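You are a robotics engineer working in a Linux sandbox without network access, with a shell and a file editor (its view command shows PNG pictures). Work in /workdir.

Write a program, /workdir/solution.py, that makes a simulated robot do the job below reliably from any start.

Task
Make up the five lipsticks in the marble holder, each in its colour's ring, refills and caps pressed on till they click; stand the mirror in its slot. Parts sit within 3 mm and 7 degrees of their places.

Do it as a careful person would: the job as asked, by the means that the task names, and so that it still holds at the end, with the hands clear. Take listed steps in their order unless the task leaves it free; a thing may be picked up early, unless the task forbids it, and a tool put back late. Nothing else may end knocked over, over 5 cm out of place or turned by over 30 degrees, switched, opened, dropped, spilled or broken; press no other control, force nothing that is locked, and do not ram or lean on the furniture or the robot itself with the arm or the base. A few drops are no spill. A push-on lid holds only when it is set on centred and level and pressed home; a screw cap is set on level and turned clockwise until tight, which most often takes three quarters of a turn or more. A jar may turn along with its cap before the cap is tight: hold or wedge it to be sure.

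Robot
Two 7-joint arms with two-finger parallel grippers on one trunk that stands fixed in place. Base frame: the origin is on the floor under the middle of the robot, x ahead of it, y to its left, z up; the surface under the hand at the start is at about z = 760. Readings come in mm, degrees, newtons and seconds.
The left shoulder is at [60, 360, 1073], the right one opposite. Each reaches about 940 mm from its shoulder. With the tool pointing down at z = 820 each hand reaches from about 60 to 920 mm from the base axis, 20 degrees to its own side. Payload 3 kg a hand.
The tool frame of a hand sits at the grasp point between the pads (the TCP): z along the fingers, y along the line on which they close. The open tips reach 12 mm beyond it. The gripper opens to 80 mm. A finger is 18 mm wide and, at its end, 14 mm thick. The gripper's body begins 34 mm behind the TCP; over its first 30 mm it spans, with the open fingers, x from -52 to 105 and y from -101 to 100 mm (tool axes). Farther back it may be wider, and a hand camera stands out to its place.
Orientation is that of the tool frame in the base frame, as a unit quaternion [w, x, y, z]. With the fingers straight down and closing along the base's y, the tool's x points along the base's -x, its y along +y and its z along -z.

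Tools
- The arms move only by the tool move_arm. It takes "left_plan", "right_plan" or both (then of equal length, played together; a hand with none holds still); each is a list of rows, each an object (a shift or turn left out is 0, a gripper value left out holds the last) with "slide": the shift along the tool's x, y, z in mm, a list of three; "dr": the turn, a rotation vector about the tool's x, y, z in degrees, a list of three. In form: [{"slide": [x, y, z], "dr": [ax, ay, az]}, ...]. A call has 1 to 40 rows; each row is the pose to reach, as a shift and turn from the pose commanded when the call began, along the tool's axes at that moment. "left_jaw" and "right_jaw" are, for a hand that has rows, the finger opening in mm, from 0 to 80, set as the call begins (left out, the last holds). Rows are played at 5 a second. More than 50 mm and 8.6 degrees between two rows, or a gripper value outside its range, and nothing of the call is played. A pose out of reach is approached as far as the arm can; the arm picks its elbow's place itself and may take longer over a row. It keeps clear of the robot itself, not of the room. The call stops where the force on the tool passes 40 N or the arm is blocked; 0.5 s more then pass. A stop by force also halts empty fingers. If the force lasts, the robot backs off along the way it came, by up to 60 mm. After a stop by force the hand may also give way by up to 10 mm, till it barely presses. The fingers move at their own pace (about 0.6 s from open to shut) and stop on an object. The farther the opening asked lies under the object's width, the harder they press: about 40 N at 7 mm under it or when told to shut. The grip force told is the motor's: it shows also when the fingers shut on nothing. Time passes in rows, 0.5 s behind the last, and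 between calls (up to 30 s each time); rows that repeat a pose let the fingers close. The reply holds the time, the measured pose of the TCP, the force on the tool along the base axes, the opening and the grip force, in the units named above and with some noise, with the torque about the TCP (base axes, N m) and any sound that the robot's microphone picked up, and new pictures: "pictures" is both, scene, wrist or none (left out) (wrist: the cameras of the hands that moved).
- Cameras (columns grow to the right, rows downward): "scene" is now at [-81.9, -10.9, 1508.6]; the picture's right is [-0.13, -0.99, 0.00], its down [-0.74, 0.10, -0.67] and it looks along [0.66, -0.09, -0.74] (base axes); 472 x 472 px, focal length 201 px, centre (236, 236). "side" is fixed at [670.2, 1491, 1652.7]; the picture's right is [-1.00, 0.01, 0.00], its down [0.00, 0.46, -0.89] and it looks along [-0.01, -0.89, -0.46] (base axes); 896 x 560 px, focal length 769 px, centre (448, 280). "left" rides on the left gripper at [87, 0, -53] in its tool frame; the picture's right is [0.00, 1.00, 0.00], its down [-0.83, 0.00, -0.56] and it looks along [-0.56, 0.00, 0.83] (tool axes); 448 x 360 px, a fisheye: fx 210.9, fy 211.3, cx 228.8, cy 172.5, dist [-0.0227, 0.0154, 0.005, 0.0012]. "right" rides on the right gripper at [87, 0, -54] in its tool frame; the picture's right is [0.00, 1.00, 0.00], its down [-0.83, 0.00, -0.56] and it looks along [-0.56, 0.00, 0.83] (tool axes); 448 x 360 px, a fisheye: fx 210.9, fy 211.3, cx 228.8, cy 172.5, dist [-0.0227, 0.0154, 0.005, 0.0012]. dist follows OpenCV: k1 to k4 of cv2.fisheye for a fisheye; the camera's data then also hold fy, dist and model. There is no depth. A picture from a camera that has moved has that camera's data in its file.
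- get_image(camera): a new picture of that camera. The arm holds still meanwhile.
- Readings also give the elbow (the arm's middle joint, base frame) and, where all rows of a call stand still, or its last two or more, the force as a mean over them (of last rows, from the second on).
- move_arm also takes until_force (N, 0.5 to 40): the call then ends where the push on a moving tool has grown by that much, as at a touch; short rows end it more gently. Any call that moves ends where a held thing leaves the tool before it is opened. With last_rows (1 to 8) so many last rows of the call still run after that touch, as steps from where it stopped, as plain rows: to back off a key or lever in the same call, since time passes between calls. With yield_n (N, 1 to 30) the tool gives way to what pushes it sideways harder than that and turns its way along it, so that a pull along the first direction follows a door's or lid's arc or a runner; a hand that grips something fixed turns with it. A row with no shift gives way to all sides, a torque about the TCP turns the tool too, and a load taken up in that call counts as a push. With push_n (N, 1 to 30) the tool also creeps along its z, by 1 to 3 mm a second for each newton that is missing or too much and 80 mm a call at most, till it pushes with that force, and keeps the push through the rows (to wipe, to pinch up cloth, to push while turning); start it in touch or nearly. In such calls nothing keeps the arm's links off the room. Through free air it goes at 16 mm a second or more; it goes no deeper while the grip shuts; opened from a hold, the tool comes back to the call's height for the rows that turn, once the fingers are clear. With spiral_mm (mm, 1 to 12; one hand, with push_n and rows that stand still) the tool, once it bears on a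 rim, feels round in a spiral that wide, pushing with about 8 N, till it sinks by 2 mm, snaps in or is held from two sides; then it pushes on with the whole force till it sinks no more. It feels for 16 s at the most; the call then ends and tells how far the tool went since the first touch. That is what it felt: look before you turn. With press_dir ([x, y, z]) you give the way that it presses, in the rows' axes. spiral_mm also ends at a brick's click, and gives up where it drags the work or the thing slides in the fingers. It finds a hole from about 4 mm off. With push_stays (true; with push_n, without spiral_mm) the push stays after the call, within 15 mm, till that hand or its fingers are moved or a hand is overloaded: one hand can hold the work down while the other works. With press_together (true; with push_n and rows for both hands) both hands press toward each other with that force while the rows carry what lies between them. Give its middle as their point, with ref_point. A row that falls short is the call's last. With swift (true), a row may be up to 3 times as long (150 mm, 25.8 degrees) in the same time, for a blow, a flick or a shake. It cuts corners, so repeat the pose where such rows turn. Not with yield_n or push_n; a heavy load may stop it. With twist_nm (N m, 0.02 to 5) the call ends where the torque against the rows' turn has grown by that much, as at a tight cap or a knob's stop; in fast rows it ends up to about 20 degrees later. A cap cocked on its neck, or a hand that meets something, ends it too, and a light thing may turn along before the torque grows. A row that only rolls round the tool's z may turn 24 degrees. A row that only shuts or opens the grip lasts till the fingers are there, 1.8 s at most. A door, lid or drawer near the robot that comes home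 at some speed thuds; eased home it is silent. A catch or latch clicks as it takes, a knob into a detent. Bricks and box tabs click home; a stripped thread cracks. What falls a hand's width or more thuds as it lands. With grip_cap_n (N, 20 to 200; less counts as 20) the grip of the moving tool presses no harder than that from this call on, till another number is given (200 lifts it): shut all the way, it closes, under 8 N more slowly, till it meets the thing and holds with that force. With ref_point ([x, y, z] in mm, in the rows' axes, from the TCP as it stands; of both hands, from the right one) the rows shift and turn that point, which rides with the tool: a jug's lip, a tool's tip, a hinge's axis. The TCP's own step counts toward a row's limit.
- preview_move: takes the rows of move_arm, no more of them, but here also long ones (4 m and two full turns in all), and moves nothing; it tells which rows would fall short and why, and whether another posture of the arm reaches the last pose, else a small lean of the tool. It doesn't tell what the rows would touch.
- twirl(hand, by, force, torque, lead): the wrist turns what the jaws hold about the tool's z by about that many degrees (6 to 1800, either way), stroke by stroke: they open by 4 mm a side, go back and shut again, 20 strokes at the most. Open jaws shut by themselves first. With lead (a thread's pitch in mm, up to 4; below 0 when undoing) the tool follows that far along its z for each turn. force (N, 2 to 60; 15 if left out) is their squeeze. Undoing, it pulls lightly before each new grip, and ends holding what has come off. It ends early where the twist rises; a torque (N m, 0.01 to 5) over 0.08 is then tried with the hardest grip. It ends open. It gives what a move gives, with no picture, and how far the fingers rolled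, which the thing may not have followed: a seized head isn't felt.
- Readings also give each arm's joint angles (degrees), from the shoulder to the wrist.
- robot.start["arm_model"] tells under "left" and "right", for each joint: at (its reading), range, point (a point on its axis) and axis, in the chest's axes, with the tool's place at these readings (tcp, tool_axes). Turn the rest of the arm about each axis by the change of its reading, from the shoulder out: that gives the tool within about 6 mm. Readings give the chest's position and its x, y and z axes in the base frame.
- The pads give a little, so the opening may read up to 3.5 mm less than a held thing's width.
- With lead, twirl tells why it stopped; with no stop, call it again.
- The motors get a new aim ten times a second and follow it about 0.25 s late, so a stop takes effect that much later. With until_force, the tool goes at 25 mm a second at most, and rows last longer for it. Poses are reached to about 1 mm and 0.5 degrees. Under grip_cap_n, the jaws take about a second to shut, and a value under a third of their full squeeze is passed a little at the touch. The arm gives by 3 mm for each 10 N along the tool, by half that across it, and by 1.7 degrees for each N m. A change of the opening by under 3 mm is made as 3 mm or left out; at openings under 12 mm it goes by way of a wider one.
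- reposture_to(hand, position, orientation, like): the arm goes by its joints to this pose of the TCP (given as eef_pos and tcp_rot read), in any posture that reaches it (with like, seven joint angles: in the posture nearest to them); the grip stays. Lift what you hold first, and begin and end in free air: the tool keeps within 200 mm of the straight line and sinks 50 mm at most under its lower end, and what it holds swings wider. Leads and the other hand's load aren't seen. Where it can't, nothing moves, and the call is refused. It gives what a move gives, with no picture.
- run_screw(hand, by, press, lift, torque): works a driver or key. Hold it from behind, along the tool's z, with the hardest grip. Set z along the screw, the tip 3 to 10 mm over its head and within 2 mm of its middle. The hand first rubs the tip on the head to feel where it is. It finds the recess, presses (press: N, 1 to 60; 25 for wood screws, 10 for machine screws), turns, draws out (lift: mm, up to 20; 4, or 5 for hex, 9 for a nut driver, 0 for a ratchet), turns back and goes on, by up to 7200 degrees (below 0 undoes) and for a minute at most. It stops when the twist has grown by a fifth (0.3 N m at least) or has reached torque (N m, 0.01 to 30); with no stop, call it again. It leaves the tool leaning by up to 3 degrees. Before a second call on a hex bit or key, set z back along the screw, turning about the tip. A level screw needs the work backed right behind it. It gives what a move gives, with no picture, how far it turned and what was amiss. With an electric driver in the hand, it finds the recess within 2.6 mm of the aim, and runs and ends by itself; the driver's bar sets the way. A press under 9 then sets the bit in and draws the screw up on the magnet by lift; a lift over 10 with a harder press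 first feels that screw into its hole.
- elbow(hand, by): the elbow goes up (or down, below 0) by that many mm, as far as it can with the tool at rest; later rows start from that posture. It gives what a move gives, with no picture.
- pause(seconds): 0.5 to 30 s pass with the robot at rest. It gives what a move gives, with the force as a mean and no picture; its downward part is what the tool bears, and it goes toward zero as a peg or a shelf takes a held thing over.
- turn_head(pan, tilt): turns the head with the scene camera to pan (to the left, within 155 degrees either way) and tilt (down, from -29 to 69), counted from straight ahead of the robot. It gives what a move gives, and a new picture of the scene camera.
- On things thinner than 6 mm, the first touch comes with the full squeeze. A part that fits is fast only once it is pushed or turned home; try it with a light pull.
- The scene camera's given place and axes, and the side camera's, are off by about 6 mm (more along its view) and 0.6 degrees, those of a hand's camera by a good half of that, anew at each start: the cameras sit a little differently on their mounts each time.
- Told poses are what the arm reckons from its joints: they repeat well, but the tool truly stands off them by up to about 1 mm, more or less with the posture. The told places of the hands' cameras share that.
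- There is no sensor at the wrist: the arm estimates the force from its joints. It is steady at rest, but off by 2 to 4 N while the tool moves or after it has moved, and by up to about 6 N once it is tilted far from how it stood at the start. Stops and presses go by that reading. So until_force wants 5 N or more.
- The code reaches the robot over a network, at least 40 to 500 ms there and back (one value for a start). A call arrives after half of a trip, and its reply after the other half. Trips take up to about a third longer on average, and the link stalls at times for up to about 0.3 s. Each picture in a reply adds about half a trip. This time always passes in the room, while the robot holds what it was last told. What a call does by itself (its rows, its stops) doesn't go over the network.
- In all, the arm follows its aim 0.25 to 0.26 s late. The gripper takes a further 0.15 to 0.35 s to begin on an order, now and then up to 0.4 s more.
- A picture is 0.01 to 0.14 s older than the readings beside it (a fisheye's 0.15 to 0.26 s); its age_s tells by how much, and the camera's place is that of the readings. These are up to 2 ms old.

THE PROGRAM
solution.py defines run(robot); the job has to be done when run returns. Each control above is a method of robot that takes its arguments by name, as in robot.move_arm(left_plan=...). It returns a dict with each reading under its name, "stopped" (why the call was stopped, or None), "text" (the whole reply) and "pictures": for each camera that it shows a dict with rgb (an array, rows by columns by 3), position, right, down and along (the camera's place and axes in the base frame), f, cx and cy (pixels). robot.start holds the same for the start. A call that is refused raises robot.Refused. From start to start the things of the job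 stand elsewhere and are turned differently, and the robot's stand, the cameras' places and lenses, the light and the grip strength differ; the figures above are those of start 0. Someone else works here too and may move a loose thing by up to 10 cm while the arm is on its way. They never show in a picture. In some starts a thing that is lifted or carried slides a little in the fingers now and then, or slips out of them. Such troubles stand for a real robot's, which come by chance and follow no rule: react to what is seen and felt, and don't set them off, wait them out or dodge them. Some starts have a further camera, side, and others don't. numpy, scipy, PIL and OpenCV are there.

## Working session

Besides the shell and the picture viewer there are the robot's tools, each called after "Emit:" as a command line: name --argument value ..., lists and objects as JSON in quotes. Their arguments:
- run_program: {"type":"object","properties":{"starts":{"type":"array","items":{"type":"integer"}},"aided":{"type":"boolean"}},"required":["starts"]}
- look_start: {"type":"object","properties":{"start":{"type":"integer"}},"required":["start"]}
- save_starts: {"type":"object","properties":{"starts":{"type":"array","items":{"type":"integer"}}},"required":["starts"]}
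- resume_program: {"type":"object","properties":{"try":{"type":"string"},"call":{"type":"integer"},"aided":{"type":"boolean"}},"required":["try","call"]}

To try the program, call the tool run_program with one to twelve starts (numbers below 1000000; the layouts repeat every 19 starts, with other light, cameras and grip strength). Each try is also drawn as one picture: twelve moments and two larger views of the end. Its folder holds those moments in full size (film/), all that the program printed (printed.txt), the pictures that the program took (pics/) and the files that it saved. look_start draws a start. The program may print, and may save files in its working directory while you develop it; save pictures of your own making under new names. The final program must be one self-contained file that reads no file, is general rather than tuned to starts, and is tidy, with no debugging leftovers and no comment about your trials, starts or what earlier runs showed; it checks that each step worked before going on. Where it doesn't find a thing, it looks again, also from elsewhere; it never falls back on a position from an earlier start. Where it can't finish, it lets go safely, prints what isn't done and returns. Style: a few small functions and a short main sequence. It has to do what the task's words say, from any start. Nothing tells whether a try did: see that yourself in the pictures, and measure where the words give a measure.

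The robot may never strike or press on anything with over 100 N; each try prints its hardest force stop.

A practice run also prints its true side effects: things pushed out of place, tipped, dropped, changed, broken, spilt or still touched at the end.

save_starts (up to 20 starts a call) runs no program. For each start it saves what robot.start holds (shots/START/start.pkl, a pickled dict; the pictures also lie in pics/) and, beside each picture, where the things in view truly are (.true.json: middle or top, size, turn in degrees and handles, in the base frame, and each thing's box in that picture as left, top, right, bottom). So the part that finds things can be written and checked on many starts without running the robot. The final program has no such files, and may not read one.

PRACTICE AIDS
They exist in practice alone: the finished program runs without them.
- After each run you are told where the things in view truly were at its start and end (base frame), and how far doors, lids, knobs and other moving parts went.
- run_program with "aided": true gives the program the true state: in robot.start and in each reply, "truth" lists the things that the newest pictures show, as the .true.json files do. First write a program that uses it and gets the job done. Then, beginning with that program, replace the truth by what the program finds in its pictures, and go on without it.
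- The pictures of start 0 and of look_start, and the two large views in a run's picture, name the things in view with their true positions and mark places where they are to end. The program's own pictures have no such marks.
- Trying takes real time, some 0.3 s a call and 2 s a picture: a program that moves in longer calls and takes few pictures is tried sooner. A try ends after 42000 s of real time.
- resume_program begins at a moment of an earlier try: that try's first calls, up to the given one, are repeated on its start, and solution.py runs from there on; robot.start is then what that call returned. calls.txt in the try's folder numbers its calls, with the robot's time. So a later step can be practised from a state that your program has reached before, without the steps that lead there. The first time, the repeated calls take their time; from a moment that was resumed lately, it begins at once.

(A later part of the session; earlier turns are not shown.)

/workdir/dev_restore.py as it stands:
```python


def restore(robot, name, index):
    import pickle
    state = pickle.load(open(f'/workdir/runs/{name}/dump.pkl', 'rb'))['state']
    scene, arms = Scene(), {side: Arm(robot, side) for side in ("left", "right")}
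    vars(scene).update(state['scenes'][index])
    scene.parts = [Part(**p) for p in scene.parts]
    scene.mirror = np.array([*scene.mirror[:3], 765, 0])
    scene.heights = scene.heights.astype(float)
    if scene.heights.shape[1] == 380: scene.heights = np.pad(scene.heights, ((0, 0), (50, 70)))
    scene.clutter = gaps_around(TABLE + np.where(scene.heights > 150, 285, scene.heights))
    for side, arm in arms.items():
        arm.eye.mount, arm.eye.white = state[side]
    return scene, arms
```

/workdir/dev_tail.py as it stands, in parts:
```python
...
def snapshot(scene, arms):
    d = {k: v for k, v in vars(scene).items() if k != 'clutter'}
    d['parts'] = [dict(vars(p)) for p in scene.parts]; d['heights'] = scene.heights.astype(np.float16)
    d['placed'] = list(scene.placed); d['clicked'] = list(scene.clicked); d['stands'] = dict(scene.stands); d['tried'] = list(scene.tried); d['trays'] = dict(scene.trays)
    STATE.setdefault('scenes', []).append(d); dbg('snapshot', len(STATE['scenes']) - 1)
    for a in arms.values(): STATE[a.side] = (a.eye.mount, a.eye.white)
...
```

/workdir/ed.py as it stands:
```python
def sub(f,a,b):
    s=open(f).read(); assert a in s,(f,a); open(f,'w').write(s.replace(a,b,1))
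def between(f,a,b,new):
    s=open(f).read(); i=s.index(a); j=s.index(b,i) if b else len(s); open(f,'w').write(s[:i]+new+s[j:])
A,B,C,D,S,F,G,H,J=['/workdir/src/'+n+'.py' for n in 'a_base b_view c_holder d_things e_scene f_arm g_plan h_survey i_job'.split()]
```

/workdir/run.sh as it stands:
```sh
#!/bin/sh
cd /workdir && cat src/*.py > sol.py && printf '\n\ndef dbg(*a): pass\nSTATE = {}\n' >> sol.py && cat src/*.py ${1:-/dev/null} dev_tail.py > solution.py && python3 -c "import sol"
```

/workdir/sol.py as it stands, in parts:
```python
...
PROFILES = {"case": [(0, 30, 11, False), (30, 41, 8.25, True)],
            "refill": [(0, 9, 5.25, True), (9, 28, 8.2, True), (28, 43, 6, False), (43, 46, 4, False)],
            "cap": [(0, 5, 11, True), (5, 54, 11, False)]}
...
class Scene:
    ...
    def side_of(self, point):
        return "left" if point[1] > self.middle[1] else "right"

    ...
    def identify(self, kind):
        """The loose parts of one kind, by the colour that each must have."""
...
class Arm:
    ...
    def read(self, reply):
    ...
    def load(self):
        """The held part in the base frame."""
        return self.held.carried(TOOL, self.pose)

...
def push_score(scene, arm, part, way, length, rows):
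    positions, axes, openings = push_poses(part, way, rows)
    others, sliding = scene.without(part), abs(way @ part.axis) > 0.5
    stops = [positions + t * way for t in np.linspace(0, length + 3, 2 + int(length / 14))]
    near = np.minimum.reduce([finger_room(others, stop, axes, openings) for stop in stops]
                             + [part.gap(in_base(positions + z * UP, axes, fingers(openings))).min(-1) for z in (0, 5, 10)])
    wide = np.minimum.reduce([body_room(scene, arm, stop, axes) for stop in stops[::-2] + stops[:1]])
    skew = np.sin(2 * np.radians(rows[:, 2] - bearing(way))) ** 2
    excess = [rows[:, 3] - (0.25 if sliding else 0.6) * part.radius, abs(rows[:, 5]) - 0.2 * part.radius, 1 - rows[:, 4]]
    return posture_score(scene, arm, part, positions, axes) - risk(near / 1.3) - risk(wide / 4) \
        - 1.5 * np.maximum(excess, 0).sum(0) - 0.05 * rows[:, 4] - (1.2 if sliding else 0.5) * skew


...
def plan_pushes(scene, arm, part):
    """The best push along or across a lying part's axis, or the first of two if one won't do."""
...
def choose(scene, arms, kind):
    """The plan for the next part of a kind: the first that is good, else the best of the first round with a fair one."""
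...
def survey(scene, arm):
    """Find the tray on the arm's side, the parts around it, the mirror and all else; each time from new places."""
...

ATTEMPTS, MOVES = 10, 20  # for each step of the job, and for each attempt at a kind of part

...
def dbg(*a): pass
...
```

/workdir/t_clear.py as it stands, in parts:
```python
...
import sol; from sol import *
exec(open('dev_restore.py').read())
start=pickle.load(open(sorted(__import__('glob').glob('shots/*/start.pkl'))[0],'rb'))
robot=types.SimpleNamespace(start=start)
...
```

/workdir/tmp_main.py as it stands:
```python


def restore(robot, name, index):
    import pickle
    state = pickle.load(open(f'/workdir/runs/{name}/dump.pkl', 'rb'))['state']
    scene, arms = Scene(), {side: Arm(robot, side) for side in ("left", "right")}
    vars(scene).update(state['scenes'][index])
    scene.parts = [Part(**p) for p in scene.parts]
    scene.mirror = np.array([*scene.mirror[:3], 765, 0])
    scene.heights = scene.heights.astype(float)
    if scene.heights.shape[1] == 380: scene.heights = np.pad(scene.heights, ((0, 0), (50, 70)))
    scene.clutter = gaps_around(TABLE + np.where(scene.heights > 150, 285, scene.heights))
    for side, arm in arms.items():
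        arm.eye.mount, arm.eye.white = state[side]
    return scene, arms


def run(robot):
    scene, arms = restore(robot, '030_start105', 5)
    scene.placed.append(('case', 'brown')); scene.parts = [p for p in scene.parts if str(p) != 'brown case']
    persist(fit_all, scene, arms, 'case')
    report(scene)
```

```bash
cd /workdir; n=$(grep -n "no case shows" runs/031_start105/log.txt | tail -1 | cut -d: -f1); sed -n "$n,\$p" runs/031_start105/log.txt | grep -v "^  #.* pic[0-9]* *$" | cut -c1-150 | head -70; tail -1 runs/031_start105/log.txt
```

```text
TROUBLE no case shows
  #30  t670.2 l 1 [494.3, 299.1, 1080.5] F [3.0, -1.5, 0.3] w 80.1 0.0 q [ 22 -20 -13 138  -5  62 -78] 
  #31  t671.0 r 1 [493.8, -436.1, 1079.1] F [1.1, -0.5, -0.2] w 79.7 0.0 q [ -3 -19  -7 138  -3  61 -98] 
  #32  t674.6 l 15 [486.4, -97.7, 920.1] F [1.8, -0.9, -1.4] w 80.1 0.0 q [ 43  23   5 110  -3  46  36] pic18 {'left_jaw': 80.0}
holder [ 514.67 -104.    257.64] [0.05 0.53 0.13] 0.89
  #33  t677.9 l 13 [493.7, 300.5, 1081.9] F [1.8, -1.3, -1.5] w 80.1 0.1 q [ 21 -20 -12 138  -5  62 -78] 
  #34  t681.5 r 15 [484.7, -96.7, 921.3] F [1.3, 0.4, -0.2] w 79.7 0.1 q [  6   6  25 137  -4  38  46] pic19 {'right_jaw': 80.0}
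holder [ 514.54 -104.37  257.24] [-0.13 -0.37 -0.41] 0.89
  #35  t684.8 r 13 [493.1, -436.1, 1079.9] F [2.2, 0.6, -0.9] w 79.7 0.0 q [ -5 -19  -5 138  -2  61 -99] 
  #36  t685.6 l 1 [493.7, 300.0, 1081.6] F [2.2, -1.6, -0.6] w 80.1 0.1 q [ 21 -20 -12 138  -5  62 -78] {'left_jaw': 80.0}
  #45  t707.4 l 2 [507.3, -105.9, 1040.4] F [1.8, 0.2, -2.2] w 80.1 0.1 q [39 18  8 98 -3 63 55] 
  #46  t710.7 l 13 [494.6, 300.8, 1079.3] F [1.6, -0.1, -2.0] w 80.1 0.0 q [ 25 -20 -16 138  -6  62 -78] 
tray [512.43 189.45   0.11] 0.7

    brown cap [536.  134.9 776. ] [ 0.86 -0.51  0.  ] 0.73 [ 0.65 -0.51] 
    red cap [585.2  97.3 776. ] [-0.09  1.    0.  ] 0.59 [1.  0.1] 
    brown cap [404.1 212.8 771. ] [-0.07 -1.    0.  ] 0.72 [ 0.39 -0.18] 
    red case [401.9 614.9 771. ] [0.91 0.41 0.  ] 0.75 [1.06 0.06] 
    pink refill [582.1 154.2 773.2] [-0.31  0.95  0.  ] 0.75 [0.54 0.24] 
    brown refill [523.4 234.8 773.2] [-0.96 -0.28  0.  ] 0.73 [ 0.43 -0.2 ] 
    purple refill [500.1 182.5 773.2] [-0.26 -0.97  0.  ] 0.66 [0.48 0.49]
  #47  t723.7 r 1 [493.2, -436.0, 1079.6] F [1.3, 0.2, -1.6] w 79.7 0.0 q [ -5 -19  -5 138  -2  61 -99] {'right_jaw': 80.0}
  #56  t745.5 r 2 [527.6, -88.6, 1040.4] F [1.2, -0.2, -0.9] w 79.7 0.1 q [ 11   0  19 123   0  56  37] 
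  #57  t748.7 r 13 [495.1, -435.6, 1081.2] F [2.9, 1.9, -0.8] w 79.7 0.1 q [  4 -19 -13 137  -5  62 -96] 
tray [ 511.88 -429.39   -0.24] 0.59
mirror [ 567.87 -430.54   89.96  765.      0.  ] 0.38

    pink cap [ 453.7 -321.3  776. ] [1.   0.01 0.  ] 0.53 [0.58 0.26] 
    purple cap [ 547.9 -352.4  776. ] [-0.8  0.6  0. ] 0.52 [0.57 0.57] 
    brown refill [ 406.9 -471.1  768.2] [-0.31 -0.95  0.  ] 0.80 [ 0.64 -0.44] 
    red refill [ 531.8 -439.7  773.2] [-0.62  0.78  0.  ] 0.68 [1.03 0.11]
  option red case passed -0.25
== red case passed left -0.25 None
snapshot 0
  #58  t763.3 l 11 [389.4, 608.5, 919.6] F [2.3, -0.8, -1.6] w 80.1 0.1 q [  2 -10 -41 153 -11  35 -85] 
  #59  t764.5 l 3 [390.0, 608.7, 900.0] F [0.6, 0.7, -1.4] w 80.1 0.0 q [  4  -6 -42 154  -8  31 -88] pic36 {'left_jaw': 80.0}
  #60  t767.2 l 10 [389.4, 609.1, 899.4] F [0.5, -0.9, -0.1] w 80.1 0.1 q [ -4  -5 -34 153  -6  32  -8] 
  #61  t768.4 l 3 [389.2, 609.1, 875.3] F [-0.5, -0.7, -0.4] w 80.1 0.2 q [ -2   0 -35 154   0  28 -13] pic37 {'left_jaw': 80.0}
sight red case [402.59 614.52 771.  ] [0.9  0.44 0.  ] moved [ 0.71 -0.39  0.  ] q 0.75 0.95 0.85 0.9
grasp [ 89.81 -89.6    7.27  -9.22  -0.     6.  ] -0.25 [390.69 608.73 780.22] 26.06 [-0.28 -0.35] 34.0
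  #62 preview_move tNone  every row is in reach
  #63  t771.5 l 2 [391.1, 608.9, 875.2] F [2.1, -2.1, -0.7] w 34.3 0.1 q [ -2   0 -35 154   0  27 -12] {'left_jaw': 34.0}
  #64  t775.1 l 15 [390.8, 609.3, 802.4] F [1.8, -1.3, -0.9] w 34.3 0.1 q [ -8  15 -24 152  23  16 -28] {'until_force': 7}
  #65  t777.5 l 9 [390.7, 609.1, 779.8] F [-0.1, -1.8, -0.3] w 34.3 0.1 q [-12  19 -19 150  29  14 -33] {'until_force': 7}
  #66  t779.3 l 5 [390.7, 609.1, 779.8] F [0.0, -1.8, -0.2] w 20.4 43.9 q [-12  19 -19 150  29  14 -33] {'left_jaw': 0.0}
  #67  t780.5 l 3 [390.0, 609.4, 801.9] F [1.7, 0.0, -1.8] w 20.4 44.0 q [ -6  15 -26 152  26  17 -30] 
  #68  t781.9 l 4 [390.7, 608.7, 870.8] F [1.3, 1.1, -0.6] w 20.4 43.9 q [  2   1 -38 154   2  26 -13] 
  #69  t787.3 l 20 [517.3, -51.9, 923.2] F [1.5, -2.4, -0.3] w 20.4 43.8 q [  45   18   -8  123   80   36 -119] 
  #70  t789.7 r 9 [518.7, -159.8, 1018.2] F [0.9, -0.6, -1.0] w 79.7 0.1 q [  24   -5  -12  138   58   53 -116] 
  #71  t791.1 r 4 [518.1, -113.6, 972.4] F [2.7, 0.1, -0.2] w 79.7 0.1 q [  28    2   -9  137   67   47 -122] pic38 {'right_jaw': 80.0}
  #72  t794.6 r 14 [517.4, -113.9, 972.3] F [2.9, 0.0, -0.9] w 79.7 0.0 q [ 27   1  -8 138  67  47 -32] pic39 {'right_jaw': 80.0}
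in giver [0.41 0.55 0.13] [ 0.   -0.    0.02] 0.69
  #73  t796.3 r 2 [518.4, -108.0, 964.7] F [1.8, -0.6, -0.1] w 30.8 0.1 q [ 27   3  -8 137  69  47 -33] {'right_jaw': 31.0}
  #74  t797.3 r 2 [516.9, -97.5, 954.9] F [2.2, 0.1, -1.0] w 30.8 0.0 q [ 28   5  -7 136  71  46 -35] 
  #75  t799.5 r 8 [518.3, -74.9, 933.8] F [2.9, -0.5, 0.0] w 30.8 0.0 q [ 29   9  -5 135  75  44 -37] {'until_force': 7}
  #76  t801.3 r 5 [518.3, -75.0, 933.7] F [2.8, -1.2, 0.1] w 20.7 44.3 q [ 29   9  -5 135  75  44 -37] {'right_jaw': 0.0}
  #77  t803.1 l 5 [516.7, -51.4, 923.3] F [-0.5, -1.1, 0.4] w 38.4 0.2 q [  45   18   -8  123   81   36 -119] {'left_jaw': 38.0}
  #78  t805.5 l 5 [516.8, -3.1, 973.0] F [-0.9, -0.9, -1.1] w 38.4 0.2 q [  43    9  -10  129   72   40 -115] 
  #79  t808.1 l 10 [492.2, 299.7, 1079.6] F [1.3, -2.3, -0.9] w 38.4 0.1 q [ 25 -20 -16 138  -6  61 -77] 
holder [ 514.1  -104.2   257.41] [-0.44  0.16  0.17] 0.92
held [ 0.4  -0.   11.12] [ 0.  0. -1.] slid [-0.    0.41  0.6 ] 0.8
  #82  t818.0 r 4 [524.0, -16.2, 838.2] F [1.8, 0.6, -0.1] w 20.6 43.9 q [ 52  26 -15 121  12  33 -52] 
  #83  t818.8 r 1 [523.4, -16.0, 831.7] F [1.8, -0.9, 0.0] w 20.6 43.6 q [ 52  28 -15 121  12  34 -52] 
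  #84  t819.6 r 1 [522.9, -16.8, 823.7] F [1.4, -1.1, -0.8] w 20.6 44.2 q [ 51  28 -14 121  13  32 -52] 
  #85  t824.0 r 22 [523.8, -15.7, 799.8] F [3.2, -0.2, 0.2] w 20.6 43.8 q [ 50  31 -13 120  14  29 -53] {'until_force': 7} stopped in row 19 (right ha
tap [-0.57 -0.2  -0.41] [ 3.2 -0.2  0.2] 20.6
  #86  t825.8 r 5 [523.6, -16.8, 799.8] F [2.5, -0.8, -0.5] w 29.6 0.0 q [ 50  31 -13 120  14  29 -53] {'right_jaw': 29.6}
  #87  t827.8 r 7 [523.5, -16.4, 919.8] F [2.0, -0.1, -1.3] w 29.6 0.1 q [ 52  17 -16 121   7  43 -48] 
seated red case False
  #88  t831.2 r 14 [484.8, -97.2, 920.1] F [2.6, 0.2, -1.0] w 80.1 0.2 q [ 58   6 -26 137   4  38  41] pic42 {'right_jaw': 80.0}
cpu 45.14
```

```bash
cd /workdir && grep -A3 "brown refill pushed" runs/030_start101/log.txt | grep -v "^  #" | head -20; grep "^sight brown refill\|^grasp" runs/030_start101/log.txt | grep -A1 "brown refill" | cut -c1-170
```

```text
  option brown refill pushed -1.43
== brown refill pushed left -1.43 [-0.19 75.02  0.  ]
snapshot 11
--
  option brown refill pushed -1.44
== brown refill pushed left -1.44 [-0.84 75.19  0.  ]
snapshot 12
--
  option brown refill pushed -1.34
== brown refill pushed left -1.34 [-0.92 58.62  0.  ]
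snapshot 13
--
  option brown refill pushed -1.24
== brown refill pushed left -1.24 [ 0.64 58.94  0.  ]
snapshot 14
--
  option brown refill pushed -1.23
== brown refill pushed left -1.23 [ 3.46 58.95  0.  ]
snapshot 15
--
sight brown refill [501.33  55.7  773.2 ] [-1.   -0.01  0.  ] moved [ 1.   -1.33  0.  ] q 0.74 0.9 0.84 0.87
grasp [ -0.08  -0.18 270.73   4.88   3.02   0.16  62.66] -1.67 [467.2   34.95 789.97] -89.27 [ 0.18 -0.08] 62.66
sight brown refill [500.94  71.8  773.2 ] [-1.   -0.01  0.  ] moved [ 0.61 -1.03  0.  ] q 0.73 0.89 0.83 0.86
grasp [ -1.61   0.05 269.78   4.9    3.2    0.34  62.71] -1.44 [467.23  51.84 790.38] -90.22 [-0.05 -1.61] 62.71
sight brown refill [501.52  78.   773.2 ] [-1.   -0.01  0.  ] moved [ 1.37 -1.09  0.  ] q 0.73 0.89 0.84 0.86
grasp [ 0.1  -3.39  2.67  4.82  2.63 -0.38 25.59] -1.75 [505.86  40.17 789.95] 2.67 [3.39 0.1 ] 25.59
sight brown refill [500.85 111.93 773.2 ] [-1.    0.03  0.  ] moved [ 0.66 -1.07  0.  ] q 0.69 0.89 0.79 0.84
grasp [  0.05  -0.45 269.37   4.87   2.94   0.27  63.55] -1.26 [466.    92.16 789.76] -90.63 [0.45 0.05] 63.55
sight brown refill [500.76 134.94 773.2 ] [-1.    0.05  0.  ] moved [-0.42 -0.96  0.  ] q 0.73 0.89 0.81 0.85
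grasp [ -0.12  -0.04 266.2    4.9    3.06   0.09  64.26] -1.23 [465.04 117.02 790.09] -93.8 [ 0.04 -0.12] 64.26
sight brown refill [501.02 143.53 773.2 ] [-1.    0.09  0.  ] moved [-0.71 -1.16  0.  ] q 0.75 0.89 0.82 0.85
grasp [ -0.54   0.66 264.04   4.9    3.02   0.26  70.05] -1.36 [461.67 127.43 790.63] -95.96 [-0.66 -0.54] 70.05
sight brown refill [502.49 168.01 773.2 ] [-0.99  0.11  0.  ] moved [-0.63 -0.94  0.  ] q 0.73 0.88 0.8 0.84
grasp [ -0.09   0.04 262.     4.91   3.1   -0.09  63.47] -1.23 [466.77 152.51 790.14] -98.0 [-0.04 -0.09] 63.47
sight brown refill [506.13 200.31 773.2 ] [-0.99  0.16  0.  ] moved [-0.4  -1.13  0.  ] q 0.73 0.87 0.76 0.82
grasp [  1.67   3.67 328.22   1.99   3.26  -0.76 -61.69] -1.53 [494.95 248.02 787.46] -31.78 [-3.67  1.67] 61.69
sight brown refill [527.32 201.6  773.2 ] [-0.7  -0.72  0.  ] moved [-0.71  0.15  0.  ] q 0.7 0.88 0.74 0.81
grasp [255.98  88.95  19.02  11.88   4.83   4.22] -2.54 [532.15 202.46 784.73] 40.99 [-9.33 10.51] 26.35
sight brown refill [555.46 319.76 773.2 ] [-0.62 -0.78  0.  ] moved [-1.    0.75 -0.41] q 0.7 0.81 0.69 0.75
grasp [ 89.74 -90.84   7.77  -8.21   0.     5.77] -1.26 [564.96 331.67 781.41] -128.44 [-0.72 -0.5 ] 27.93
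```

```bash
cd /workdir && n=$(grep -n "== brown refill pushed" runs/030_start101/log.txt | head -1 | cut -d: -f1); sed -n "$((n-8)),\$p" runs/030_start101/log.txt | grep -v " pic[0-9]" | awk '/^grasp/{c=7} c>0{print; c--} /option/{print}' | cut -c1-190 | head -60; cat t_pics.py
```

```text
  option brown refill passed -5.83
  option brown refill moved -4.62
  option brown refill pushed -1.43
grasp [ -0.08  -0.18 270.73   4.88   3.02   0.16  62.66] -1.67 [467.2   34.95 789.97] -89.27 [ 0.18 -0.08] 62.66
  #386 preview_move tNone  every row is in reach
  #387  t855.2 l 2 [466.8, 34.8, 875.2] F [0.2, 2.0, 0.6] w 63.2 0.0 q [ 41  14  -2 134   0  32 -50] {'left_jaw': 62.65658226448988}
  #388  t858.4 l 13 [466.9, 34.9, 812.0] F [0.2, 1.6, 0.0] w 63.2 0.2 q [ 43  22  -4 133   3  24 -52] {'until_force': 7}
  #389  t860.8 l 9 [467.5, 34.6, 790.1] F [0.0, 1.7, 0.5] w 63.2 0.0 q [ 42  26  -3 132   3  22 -52] {'until_force': 7}
  #390  t864.3 l 31 [468.1, 62.7, 792.2] F [0.5, 0.4, 2.1] w 63.2 0.3 q [ 40  24  -3 136   2  19 -55] {'until_force': 7} stopped in row 15 (left hand): touch's line, as far along as the tool
  #391  t865.7 l 19 [468.3, 65.4, 792.5] F [0.7, 0.3, 7.3] w 62.8 0.1 q [ 39  24  -3 136   2  20 -55] {'until_force': 7} stopped in row 4 (left hand): touch's line, as far along as the tool 
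  option brown refill passed -10.66
  option brown refill moved -4.7
  option brown refill pushed -1.44
grasp [ -1.61   0.05 269.78   4.9    3.2    0.34  62.71] -1.44 [467.23  51.84 790.38] -90.22 [-0.05 -1.61] 62.71
  #409 preview_move tNone  every row is in reach
  #410  t917.4 l 2 [468.0, 52.0, 875.1] F [-0.3, 1.5, 0.1] w 63.2 0.1 q [ 28  12   9 136  -1  31 -53] {'left_jaw': 62.71329911611474}
  #411  t920.6 l 13 [466.8, 51.5, 811.5] F [-0.3, 1.9, 0.0] w 63.2 0.0 q [ 29  22   8 135  -3  23 -51] {'until_force': 7}
  #412  t923.0 l 9 [467.3, 51.6, 790.7] F [1.3, 3.1, -1.4] w 63.2 0.1 q [ 29  25   7 134  -4  20 -51] {'until_force': 7}
  #413  t925.3 l 31 [467.0, 65.7, 792.7] F [0.3, 0.1, 1.4] w 63.2 0.1 q [ 28  24   7 136  -4  19 -52] {'until_force': 7} stopped in row 8 (left hand): touch's line, as far along as the tool 
  #414  t926.7 l 25 [467.5, 68.0, 793.5] F [-0.6, 1.3, 4.5] w 62.8 0.0 q [ 28  23   7 137  -4  19 -52] {'until_force': 7} stopped in row 4 (left hand): touch's line, as far along as the tool
  option brown refill passed -12.57
  option brown refill moved -4.53
  option brown refill pushed -1.34
grasp [ 0.1  -3.39  2.67  4.82  2.63 -0.38 25.59] -1.75 [505.86  40.17 789.95] 2.67 [3.39 0.1 ] 25.59
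  #432 preview_move tNone  every row is in reach
  #433  t976.0 l 2 [506.1, 40.4, 874.8] F [0.2, 1.6, 0.2] w 25.4 0.1 q [ 37  17  -1 130  -4  31  42] {'left_jaw': 25.586933952837292}
  #434  t979.3 l 13 [505.5, 40.2, 811.8] F [0.3, 1.7, 0.5] w 25.4 0.1 q [ 37  25  -1 129  -4  23  42] {'until_force': 7}
  #435  t981.7 l 9 [505.8, 40.1, 789.6] F [1.3, 1.6, 0.7] w 25.4 0.1 q [ 37  28  -1 128  -4  21  43] {'until_force': 7}
  #436  t985.7 l 24 [505.3, 76.8, 790.9] F [0.1, 0.3, 0.6] w 25.0 0.1 q [ 34  26  -2 133  -4  19  40] {'until_force': 7} stopped in row 17 (left hand): touch's line, as far along as the tool
  #437  t987.1 l 9 [504.8, 79.1, 790.5] F [1.1, 0.8, 0.1] w 25.4 0.1 q [ 34  26  -2 133  -4  18  39] {'until_force': 7} stopped in row 3 (left hand): touch's line, as far along as the tool g
  option brown refill passed -5.79
  option brown refill moved -4.7
  option brown refill pushed -1.24
grasp [  0.05  -0.45 269.37   4.87   2.94   0.27  63.55] -1.26 [466.    92.16 789.76] -90.63 [0.45 0.05] 63.55
  #455 preview_move tNone  every row is in reach
  #456  t1041.1 l 2 [466.6, 92.5, 875.3] F [-0.9, 2.9, -1.0] w 63.6 0.0 q [ 13  10  20 140  -7  30 -52] {'left_jaw': 63.545131876617056}
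  #457  t1044.3 l 13 [466.2, 92.3, 812.0] F [-0.8, 3.0, -0.4] w 63.6 0.2 q [ 16  20  16 139 -15  22 -47] {'until_force': 7}
  #458  t1046.7 l 9 [465.9, 92.1, 789.5] F [0.1, -0.2, 0.3] w 63.6 0.3 q [ 17  23  14 138 -17  19 -45] {'until_force': 7}
  #459  t1049.4 l 24 [465.7, 110.0, 790.1] F [0.0, 0.8, 0.2] w 63.6 0.1 q [ 16  22  13 141 -18  18 -46] {'until_force': 7} stopped in row 10 (left hand): touch's line, as far along as the to
  #460  t1051.4 l 17 [466.6, 121.0, 790.4] F [-0.3, 1.6, 1.7] w 63.6 0.1 q [ 14  22  13 142 -17  17 -48] {'until_force': 7} stopped in row 7 (left hand): touch's line, as far along as the to
  option brown refill passed -5.61
  option brown refill moved -5.0
  option brown refill pushed -1.23
grasp [ -0.12  -0.04 266.2    4.9    3.06   0.09  64.26] -1.23 [465.04 117.02 790.09] -93.8 [ 0.04 -0.12] 64.26
  #478 preview_move tNone  every row is in reach
  #479  t1104.2 l 2 [465.0, 117.2, 875.1] F [-0.7, 3.5, 1.0] w 64.7 0.1 q [  4   8  26 143  -7  30 -58] {'left_jaw': 64.25673690400191}
  #480  t1107.4 l 13 [465.0, 116.8, 812.1] F [-0.9, 1.5, 0.0] w 64.7 0.0 q [  8  19  20 142 -18  21 -50] {'until_force': 7}
  #481  t1109.8 l 9 [465.6, 116.8, 790.5] F [-0.5, 2.3, 0.6] w 64.7 0.1 q [ 10  22  18 141 -21  19 -48] {'until_force': 7}
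  #482  t1111.6 l 24 [466.3, 126.3, 790.9] F [-0.5, 1.1, -1.4] w 64.4 0.0 q [  9  22  17 142 -21  18 -49] {'until_force': 7} stopped in row 6 (left hand): touch's line, as far along as the t
  #483  t1113.4 l 20 [466.5, 133.8, 791.1] F [0.1, 0.1, 0.8] w 64.7 0.1 q [  8  21  18 142 -21  18 -50] {'until_force': 7} stopped in row 6 (left hand): touch's line, as far along as the too
  option brown refill passed -6.63
  option brown refill moved -4.7
  option brown refill pushed -1.23
grasp [ -0.54   0.66 264.04   4.9    3.02   0.26  70.05] -1.36 [461.67 127.43 790.63] -95.96 [-0.66 -0.54] 70.05
  #501 preview_move tNone  every row is in reach
  #502  t1166.6 l 2 [461.4, 127.5, 875.2] F [0.8, 1.9, 1.8] w 70.6 0.0 q [ -6   8  35 144  -7  30 -61] {'left_jaw': 70.05219022513621}
  #503  t1169.8 l 13 [462.0, 127.9, 812.7] F [1.7, 2.1, 1.3] w 70.6 0.1 q [  0  19  27 143 -21  22 -51] {'until_force': 7}
  #504  t1172.2 l 9 [461.7, 127.1, 790.3] F [0.0, 1.2, 0.0] w 70.6 0.1 q [  2  22  23 142 -25  20 -48] {'until_force': 7}
  #505  t1175.0 l 24 [463.2, 145.6, 791.1] F [1.6, 0.8, 0.3] w 70.6 0.2 q [  0  22  23 143 -25  19 -50] {'until_force': 7} stopped in row 10 (left hand): touch's line, as far along as the to
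  #506  t1177.0 l 17 [465.6, 158.0, 791.1] F [0.4, 2.3, 1.0] w 70.6 0.0 q [ -1  21  23 144 -25  18 -52] {'until_force': 7} stopped in row 7 (left hand): touch's line, as far along as the too
import sys,pickle,numpy as np,cv2
d=pickle.load(open(f'runs/{sys.argv[1]}/dump.pkl','rb'))
ims=[]
for i in map(int,sys.argv[2:]):
    im=np.ascontiguousarray(d['pics'][i]['rgb'][:,:,::-1]); cv2.putText(im,str(i),(5,20),0,.7,(0,255,255),2); ims.append(im)
while len(ims)%3: ims.append(0*ims[0])
cv2.imwrite('v/a.png',np.vstack([np.hstack(ims[i:i+3]) for i in range(0,len(ims),3)]))
```

```bash
cd /workdir && cat > t_pushstat.py <<'EOF'
import glob,re,numpy as np
def vec(s): return np.array([float(x) for x in s.replace(',',' ').split()])
rows=[]
for f in sorted(glob.glob('runs/02[2-9]_start*/log.txt')+glob.glob('runs/03*_start*/log.txt')):
    L=open(f).read().split('\n')
    for i,l in enumerate(L):
        if l.startswith('==') and ' pushed ' in l:
            stroke=vec(re.search(r'\[([^\]]*)\]',l).group(1)); blk=[]
            for m in L[i+1:i+30]:
                if m.startswith(('==','tray','TROUBLE')): break
                blk.append(m)
            g=[m for m in blk if m.startswith('grasp')]; s=[m for m in blk if m.startswith('sight')]
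            u=[m for m in blk if 'until_force' in m]
            if not g or len(u)<3: continue
            row=vec(re.findall(r'\[([^\]]*)\]',g[0])[0]); p0=vec(re.findall(r'\[([^\]]*)\]',g[0])[1])
            ax=vec(re.findall(r'\[([^\]]*)\]',s[0])[1]); c=vec(re.findall(r'\[([^\]]*)\]',s[0])[0])
            p1=vec(re.findall(r'\[([^\]]*)\]',u[-1])[0]); n=np.linalg.norm(stroke)
            rows.append((f[5:17],l.split()[2],'slide' if abs(stroke@ax)/n>.5 else 'roll',row[3],round(n),round((p1-p0)@stroke/n/n,2),sum('stopped' in m for m in u),round(c[2]),round(np.hypot(*row[:2])), round(row[6])))
for k in ('roll','slide'):
    R=[r for r in rows if r[2]==k]
    for lo,hi in ((-9,2),(2,3.5),(3.5,4.5),(4.5,9)):
        a=[r for r in R if lo<=r[3]<hi]
        if a: print(k,lo,hi,len(a),'frac',np.mean([r[5] for r in a]).round(2),'stopped twice',sum(r[6]>=2 for r in a))
for r in rows:
    if r[6]: print(*r)
EOF
python3 t_pushstat.py
```

```text
roll 2 3.5 2 frac 0.62 stopped twice 1
roll 3.5 4.5 2 frac 0.95 stopped twice 0
roll 4.5 9 29 frac 0.8 stopped twice 15
slide -9 2 33 frac 1.0 stopped twice 0
slide 2 3.5 8 frac 1.0 stopped twice 0
022_start51/ refill slide 2.06 77 1.0 1 768 20 -64
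023_start70/ refill roll 4.91 22 0.58 2 768 6 -96
023_start70/ refill roll 4.94 14 1.04 1 768 8 117
023_start70/ refill roll 4.92 16 0.87 2 768 5 -90
026_start57/ refill roll 4.93 21 1.04 2 768 2 88
026_start58/ refill roll 2.71 60 0.25 2 773 13 66
027_start60/ refill roll 4.93 16 0.69 2 768 1 2
027_start60/ refill roll 4.86 22 0.78 2 768 13 1
028_start84/ refill roll 4.82 18 0.79 2 768 12 -129
028_start89/ refill roll 4.9 15 0.81 2 768 7 -70
028_start89/ refill roll 4.91 28 0.8 2 768 10 -106
030_start101 refill roll 4.88 75 0.41 2 773 0 63
030_start101 refill roll 4.9 75 0.21 2 773 2 63
030_start101 refill roll 4.82 59 0.66 2 773 3 26
030_start101 refill roll 4.87 59 0.49 2 773 0 64
030_start101 refill roll 4.9 59 0.29 2 773 0 64
030_start101 refill roll 4.9 59 0.52 2 773 1 70
030_start101 refill roll 4.91 59 0.66 2 773 0 63
```

```bash
cd /workdir && export OMP_NUM_THREADS=1 OPENBLAS_NUM_THREADS=1 && cat t_case.py; python3 - <<'EOF'
from ed import *
sub(G,'''- 1.5 * np.maximum(excess, 0).sum(0) - 0.05 * rows[:, 4] - (1.2 if sliding else 0.5) * skew''','''- 1.5 * np.maximum(excess, 0).sum(0) - 0.1 * abs(rows[:, 3]) - 0.05 * rows[:, 4] - (1.2 if sliding else 0.5) * skew''')
sub(J,'ATTEMPTS, MOVES = 10, 20','ATTEMPTS, MOVES = 10, 30')
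EOF
./run.sh; cat > t_lowpush.py <<'EOF'
import sys,pickle,types,numpy as np,sol
from sol import *
np.set_printoptions(suppress=True,precision=2)
exec(open('dev_restore.py').read())
start=pickle.load(open(sorted(__import__('glob').glob('shots/*/start.pkl'))[0],'rb'))
robot=types.SimpleNamespace(start=start)
for a in sys.argv[1:]:
    name,i,who=a.split(':'); scene,arms=restore(robot,name,int(i))
    part=[p for p in scene.parts if str(p).replace(' ','_')==who][0]; arm=arms[scene.side_of(part.centre)]
    p=plan_pushes(scene,arm,part); print(a,part.centre,round(p.score,2),p.row,p.stroke)
EOF
python3 t_lowpush.py 030_start101:{11,12,13,14,15,16,17}:brown_refill
```

```text
from t_push import *
rows=[]
for n in map(int,sys.argv[1:]):
    s,i,parts,placed,score=ALL[n]; sc=load(s); sc.parts,sc.placed=parts,placed; p=parts[i]
    V,H,T=views_of(s,sc.side_of(p.centre)); ims=[draw(sc,p,f'{n} s{s} {p}',1.1,150)]
    for v in sorted(V,key=lambda v:-v.merit(p.centre)*v.sample(v.valid,p.centre[None])[0])[:4]:
        x,y=v.project(p.centre); im=cv2.getRectSubPix(v.picture['rgb'],(150,150),(float(x),float(y)))
        ims.append(cv2.resize(im,(330,330),interpolation=cv2.INTER_CUBIC))
    rows.append(np.hstack(ims)); print(n,p.centre.round(1),p.axis.round(2))
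cv2.imwrite('v/a.png',np.vstack(rows)[...,::-1])
030_start101:11:brown_refill [500.33  57.03 773.2 ] -1.92 [ -0.43  -0.2  270.56   4.74   2.97   0.76  62.39] [-0.19 74.97  0.  ]
030_start101:12:brown_refill [500.33  72.83 773.2 ] -1.92 [ -1.11  -0.33 272.     4.75   2.97  -0.22  61.97] [-0.84 74.96  0.  ]
030_start101:13:brown_refill [500.14  79.1  773.2 ] -1.84 [-0.28 -3.23  3.24  4.89  3.07 -0.47 23.87] [-0.92 59.06  0.  ]
030_start101:14:brown_refill [500.19 113.   773.2 ] -1.72 [ -0.42  -0.22 271.06   4.85   3.05  -0.01  63.06] [ 0.64 59.05  0.  ]
030_start101:15:brown_refill [501.19 135.9  773.2 ] -1.72 [ -0.22  -0.07 266.65   4.86   3.06   0.67  67.32] [ 3.46 58.95  0.  ]
030_start101:16:brown_refill [501.73 144.7  773.2 ] -1.61 [ -0.03   2.   261.32   1.95   3.51  -0.14  82.19] [23.39 -2.31  0.  ]
030_start101:17:brown_refill [503.12 168.94 773.2 ] -1.72 [ -0.08  -0.19 263.41   4.84   3.02   0.01  66.89] [ 6.69 58.64  0.  ]
```

```bash
cd /workdir && export OMP_NUM_THREADS=1 OPENBLAS_NUM_THREADS=1 && python3 - <<'EOF'
from ed import *
sub(G,''' - 0.1 * abs(rows[:, 3]) - 0.05 * rows[:, 4] - (1.2''',''' - 0.05 * rows[:, 4] - (1.2''')
sub(G,'''    excess = [rows[:, 3] - (0.25 if sliding else 0.6) * part.radius, abs(rows[:, 5]) - 0.2 * part.radius, 1 - rows[:, 4]]
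''','''    # The higher the edge meets the part, the sooner it rides up on it.
    excess = [rows[:, 3] - (0.25 if sliding else 0.6) * part.radius, (rows[:, 3] - 0.3 * part.radius) / 5,
              abs(rows[:, 5]) - 0.2 * part.radius, 1 - rows[:, 4]]
''')
EOF
./run.sh; python3 t_lowpush.py 030_start101:{11,12,13,14,15,16,17}:brown_refill; grep -B1 -A1 "^== .* pushed" runs/028_start8[49]/log.txt runs/030_start10[035]/log.txt | grep -v option | cut -c1-110
```

```text
030_start101:11:brown_refill [500.33  57.03 773.2 ] -2.03 [ -0.5    0.06 268.1    3.84   2.44  -0.52  83.94] [-0.19 74.44  0.  ]
030_start101:12:brown_refill [500.33  72.83 773.2 ] -2.02 [ -0.97   0.04 268.68   3.78   2.36  -0.52  85.63] [-0.83 74.35  0.  ]
030_start101:13:brown_refill [500.14  79.1  773.2 ] -1.92 [ -1.79   0.65 351.38   3.94   2.47  -0.25  63.09] [-0.92 58.46  0.  ]
030_start101:14:brown_refill [500.19 113.   773.2 ] -1.53 [  0.16   0.61 245.83   2.02   3.01  -1.5   16.98] [ 30.9  -11.63   0.  ]
030_start101:15:brown_refill [501.19 135.9  773.2 ] -1.53 [  0.32   1.9  262.54   2.01   3.65   0.72  88.21] [23.61 -1.39  0.  ]
030_start101:16:brown_refill [501.73 144.7  773.2 ] -1.45 [  1.17   1.72 260.32   1.92   3.23   0.34   6.57] [23.11 -2.29  0.  ]
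030_start101:17:brown_refill [503.12 168.94 773.2 ] -1.58 [  1.35   2.93 327.1    1.96   3.18  -1.52  19.2 ] [ 29.69 -14.81   0.  ]
runs/028_start84/log.txt:== orange refill pushed right -2.75 [-9.66  4.28  0.  ]
runs/028_start84/log.txt-snapshot 11
--
runs/028_start84/log.txt:== orange refill pushed right -3.6 [-16.69   7.74   0.  ]
runs/028_start84/log.txt-snapshot 12
--
runs/028_start84/log.txt:== orange refill pushed right -3.79 [ 0.96 11.02  0.  ]
runs/028_start84/log.txt-snapshot 13
--
runs/028_start89/log.txt:== brown refill pushed left -2.84 [-14.51  -2.16   0.  ]
runs/028_start89/log.txt-snapshot 9
--
runs/028_start89/log.txt:== brown refill pushed left -2.91 [-27.41  -3.82   0.  ]
runs/028_start89/log.txt-snapshot 10
--
runs/028_start89/log.txt:== brown refill pushed left -3.19 [-10.8   -2.18   0.  ]
runs/028_start89/log.txt-snapshot 11
--
runs/028_start89/log.txt:== brown refill pushed left -4.08 [-13.04  -2.47   0.  ]
runs/028_start89/log.txt-snapshot 12
--
runs/028_start89/log.txt:== pink refill pushed left -4.42 [ -5.43 -23.22   0.  ]
runs/028_start89/log.txt-snapshot 15
--
runs/028_start89/log.txt:== pink refill pushed left -4.15 [ -6.85 -22.89   0.  ]
runs/028_start89/log.txt-snapshot 16
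--
runs/028_start89/log.txt:== red refill pushed right -8.81 [-53.72  27.38   0.  ]
runs/028_start89/log.txt-snapshot 20
--
runs/028_start89/log.txt:== red refill pushed right -5.51 [-55.77  27.83   0.  ]
runs/028_start89/log.txt-snapshot 21
--
runs/030_start100/log.txt:== purple refill pushed left -1.67 [ 2.33 95.16  0.  ]
runs/030_start100/log.txt-snapshot 14
--
runs/030_start103/log.txt:== orange refill pushed right -2.75 [-9.83  4.61  0.  ]
runs/030_start103/log.txt-snapshot 11
--
runs/030_start103/log.txt:== orange refill pushed right -2.74 [-10.02   4.65   0.  ]
runs/030_start103/log.txt-snapshot 12
--
runs/030_start103/log.txt:== orange refill pushed right -3.58 [-13.24   6.46   0.  ]
runs/030_start103/log.txt-snapshot 13
--
runs/030_start105/log.txt:== orange refill pushed right -4.61 [-10.33   3.46   0.  ]
runs/030_start105/log.txt-snapshot 10
--
runs/030_start105/log.txt:== orange refill pushed right -1.6 [-9.87  3.49  0.  ]
runs/030_start105/log.txt-snapshot 11
--
runs/030_start105/log.txt:== orange refill pushed right -2.48 [-11.54   4.1    0.  ]
runs/030_start105/log.txt-snapshot 12
```

```bash
cd /workdir && export OMP_NUM_THREADS=1 OPENBLAS_NUM_THREADS=1 && cat > t_choose.py <<'EOF'
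import sys,pickle,types,numpy as np,sol,time
from sol import *
np.set_printoptions(suppress=True,precision=1)
exec(open('dev_restore.py').read())
start=pickle.load(open(sorted(__import__('glob').glob('shots/*/start.pkl'))[0],'rb'))
robot=types.SimpleNamespace(start=start)
for a in sys.argv[1:]:
    name,i,kind=a.split(':'); scene,arms=restore(robot,name,int(i))
    p=choose(scene,arms,kind); print(a,p.part,p.use,p.part.centre,round(p.score,2),p.row[3].round(1),p.stroke,flush=True)
EOF
(python3 t_choose.py 028_start89:{9,10,11,12,15,16}:refill > v/c1.txt &  python3 t_choose.py 028_start89:{20,21}:refill 028_start84:{11,12,13}:refill 030_start105:10:refill > v/c2.txt; wait); cat v/c1.txt v/c2.txt
```

```text
Still running in the background as job /tmp/bash_jobs.1000/893205e4bb5b (pid 15561).
```

```bash
cd /workdir && cat /tmp/bash_jobs.1000/893205e4bb5b/stdout /tmp/bash_jobs.1000/893205e4bb5b/stderr; ps aux --sort=-%cpu | head -5 | cut -c1-200; for r in runs/030_start*; do tail -1 $r/log.txt; done
```

```text
028_start89:9:refill brown refill pushed [359.8 237.2 768.2] -3.51 4.9 [-14.6  -2.2   0. ]
028_start89:10:refill brown refill pushed [362.  238.  768.2] -3.62 4.8 [-27.   -3.8   0. ]
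028_start89:11:refill brown refill pushed [350.4 236.  768.2] -3.82 4.6 [-9.8 -2.   0. ]
028_start89:12:refill brown refill pushed [351.8 235.6 768.2] -4.07 -2.4 [ 2.1 12.8  0. ]
028_start89:15:refill pink refill pushed [351.8 316.8 768.2] -4.48 1.5 [  9.1 -75.7   0. ]
028_start89:16:refill pink refill pushed [346.  299.4 768.2] -4.15 1.6 [ -6.9 -22.9   0. ]
028_start89:20:refill red refill pushed [ 481.5 -411.1  773.2] -9.35 1.6 [-53.7  27.4   0. ]
028_start89:21:refill red refill pushed [ 481.3 -411.8  773.2] -5.82 2.0 [-55.8  27.8   0. ]
028_start84:11:refill orange refill pushed [ 358.1 -523.4  768.2] -3.44 4.3 [-9.5  4.2  0. ]
028_start84:12:refill orange refill pushed [ 360.5 -525.1  768.2] -4.02 4.2 [-13.8   6.4   0. ]
028_start84:13:refill orange refill pushed [ 352.9 -522.   768.2] -3.79 1.4 [ 1. 11.  0.]
030_start105:10:refill orange refill pushed [ 406.9 -471.2  768.2] -5.27 4.9 [-9.2  3.1  0. ]
USER       PID %CPU %MEM    VSZ   RSS TTY      STAT START   TIME COMMAND
root         1  0.3  0.3  67184 14660 ?        S<Ll Jan01   8:00 /process_api --firecracker-init --addr 0.0.0.0:2024 --max-ws-buffer-size 32768 --block-local-connections --log-vsock-port 5002 --contro
root     14504  0.3  0.0      0     0 ?        I    00:03   0:22 [kdamond.0]
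root     14561  0.0  0.0      0     0 ?        I    00:08   0:01 [kworker/0:1-virtio_vsock]
cpu 239.47
cpu 253.52
cpu 178.81
cpu 208.18
cpu 155.59
cpu 343.99
cpu 264.36
```

```bash
cd /workdir && export OMP_NUM_THREADS=1 OPENBLAS_NUM_THREADS=1; for s in 102 104 103; do grep -A1 -m1 "^snapshot 0" runs/030_start$s/log.txt | cut -c1-40; done; cat dev_restore.py > tmp_main.py && cat >> tmp_main.py <<'EOF'


def run(robot):
    import os
    scene, arms = restore(robot, '030_' + os.getcwd().split('_')[-1], 0)
    scene.search = 3
    for arm in arms.values():
        survey(scene, arm)
    snapshot(scene, arms)
    for kind in PROFILES:
        dbg(kind, {c: p.centre.round() for c, p in scene.identify(kind).items()})
EOF
./run.sh tmp_main.py
```

```text
snapshot 0
  #40  t116.3 l 9 [400.6, 445.5, 919.8] 
snapshot 0
  #40  t109.5 l 9 [763.6, 103.6, 917.9] 
snapshot 0
  #40  t108.3 l 8 [492.5, 325.9, 899.4] 
```

Emit:
resume_program --try "030_start104" --call 39

```text
start 104: the program ran to its end; ended at 204 s after 32 calls; force stops 0; side effects: none; picture: runs/032_start104/film.png
truly, at the start (base frame, mm): lipstick holder middle [688.0, -59.0, 773.0], turned -78.0 degrees; red lipstick case middle [764.0, 102.0, 780.0], turned 42.0 degrees; pink lipstick case middle [722.0, -311.0, 785.0], turned -1.0 degrees; orange lipstick case middle [695.0, 208.0, 785.0], turned 60.0 degrees; purple lipstick case middle [660.0, -457.0, 785.0], turned -62.0 degrees; brown lipstick case middle [789.0, 322.0, 785.0], turned -33.0 degrees; two-sided mirror middle [773.0, -349.0, 807.0], turned -89.0 degrees; red lipstick refill middle [694.0, -388.0, 773.0], turned 52.0 degrees; pink lipstick refill middle [605.0, 242.0, 768.0], turned 154.0 degrees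; orange lipstick refill middle [610.0, -426.0, 768.0], turned 70.0 degrees; purple lipstick refill middle [678.0, 313.0, 773.0], turned -73.0 degrees; brown lipstick refill middle [818.0, 116.0, 768.0], turned 3.0 degrees; red lipstick cap middle [613.0, 384.0, 771.0], turned 86.0 degrees; pink lipstick cap middle [674.0, -250.0, 776.0], turned -18.0 degrees; orange lipstick cap middle [696.0, 264.0, 776.0], turned 9.0 degrees; purple lipstick cap middle [669.0, -313.0, 776.0], turned -116.0 degrees
truly, at the end (base frame, mm): lipstick holder middle [688.0, -59.0, 773.0], turned -78.0 degrees; red lipstick case middle [764.0, 102.0, 780.0], turned 42.0 degrees; pink lipstick case middle [722.0, -311.0, 785.0], turned -1.0 degrees; orange lipstick case middle [695.0, 208.0, 785.0], turned 60.0 degrees; purple lipstick case middle [660.0, -457.0, 785.0], turned -62.0 degrees; brown lipstick case middle [789.0, 322.0, 785.0], turned -33.0 degrees; two-sided mirror middle [773.0, -349.0, 807.0], turned -89.0 degrees; red lipstick refill middle [694.0, -388.0, 773.0], turned 52.0 degrees; pink lipstick refill middle [605.0, 242.0, 768.0], turned 154.0 degrees; orange lipstick refill middle [610.0, -426.0, 768.0], turned 70.0 degrees; purple lipstick refill middle [678.0, 313.0, 773.0], turned -73.0 degrees; brown lipstick refill middle [818.0, 116.0, 768.0], turned 3.0 degrees; red lipstick cap middle [613.0, 384.0, 771.0], turned 86.0 degrees; pink lipstick cap middle [674.0, -250.0, 776.0], turned -18.0 degrees; orange lipstick cap middle [696.0, 264.0, 776.0], turned 9.0 degrees; purple lipstick cap middle [669.0, -313.0, 776.0], turned -116.0 degrees
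```

Emit:
resume_program --try "030_start102" --call 39

```text
start 102: the program ran to its end; ended at 215 s after 32 calls; force stops 0; side effects: none; picture: runs/033_start102/film.png
truly, at the start (base frame, mm): lipstick holder middle [452.0, 42.0, 773.0], turned -87.0 degrees; red lipstick case middle [401.0, 446.0, 785.0], turned 77.0 degrees; pink lipstick case middle [467.0, -313.0, 785.0], turned 134.0 degrees; orange lipstick case middle [417.0, 307.0, 785.0], turned -171.0 degrees; purple lipstick case middle [501.0, -366.0, 785.0], turned -23.0 degrees; brown lipstick case middle [517.0, 336.0, 785.0], turned -94.0 degrees; two-sided mirror middle [518.0, -280.0, 807.0], turned -90.0 degrees; red lipstick refill middle [510.0, -200.0, 773.0], turned 24.0 degrees; pink lipstick refill middle [541.0, 381.0, 773.0], turned -10.0 degrees; orange lipstick refill middle [413.0, -141.0, 768.0], turned -109.0 degrees; purple lipstick refill middle [433.0, 483.0, 768.0], turned 73.0 degrees; brown lipstick refill middle [493.0, 261.0, 773.0], turned 115.0 degrees; red lipstick cap middle [590.0, 494.0, 771.0], turned 28.0 degrees; pink lipstick cap middle [583.0, -170.0, 771.0], turned 87.0 degrees; orange lipstick cap middle [400.0, 387.0, 776.0], turned -114.0 degrees; purple lipstick cap middle [413.0, -336.0, 776.0], turned -113.0 degrees
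truly, at the end (base frame, mm): lipstick holder middle [452.0, 42.0, 773.0], turned -87.0 degrees; red lipstick case middle [401.0, 446.0, 785.0], turned 77.0 degrees; pink lipstick case middle [467.0, -313.0, 785.0], turned 134.0 degrees; orange lipstick case middle [417.0, 307.0, 785.0], turned -171.0 degrees; purple lipstick case middle [501.0, -366.0, 785.0], turned -23.0 degrees; brown lipstick case middle [517.0, 336.0, 785.0], turned -94.0 degrees; two-sided mirror middle [518.0, -280.0, 807.0], turned -90.0 degrees; red lipstick refill middle [510.0, -200.0, 773.0], turned 24.0 degrees; pink lipstick refill middle [541.0, 381.0, 773.0], turned -10.0 degrees; orange lipstick refill middle [413.0, -141.0, 768.0], turned -109.0 degrees; purple lipstick refill middle [433.0, 483.0, 768.0], turned 73.0 degrees; brown lipstick refill middle [493.0, 261.0, 773.0], turned 115.0 degrees; red lipstick cap middle [590.0, 494.0, 771.0], turned 28.0 degrees; pink lipstick cap middle [583.0, -170.0, 771.0], turned 87.0 degrees; orange lipstick cap middle [400.0, 387.0, 776.0], turned -114.0 degrees; purple lipstick cap middle [413.0, -336.0, 776.0], turned -113.0 degrees
```

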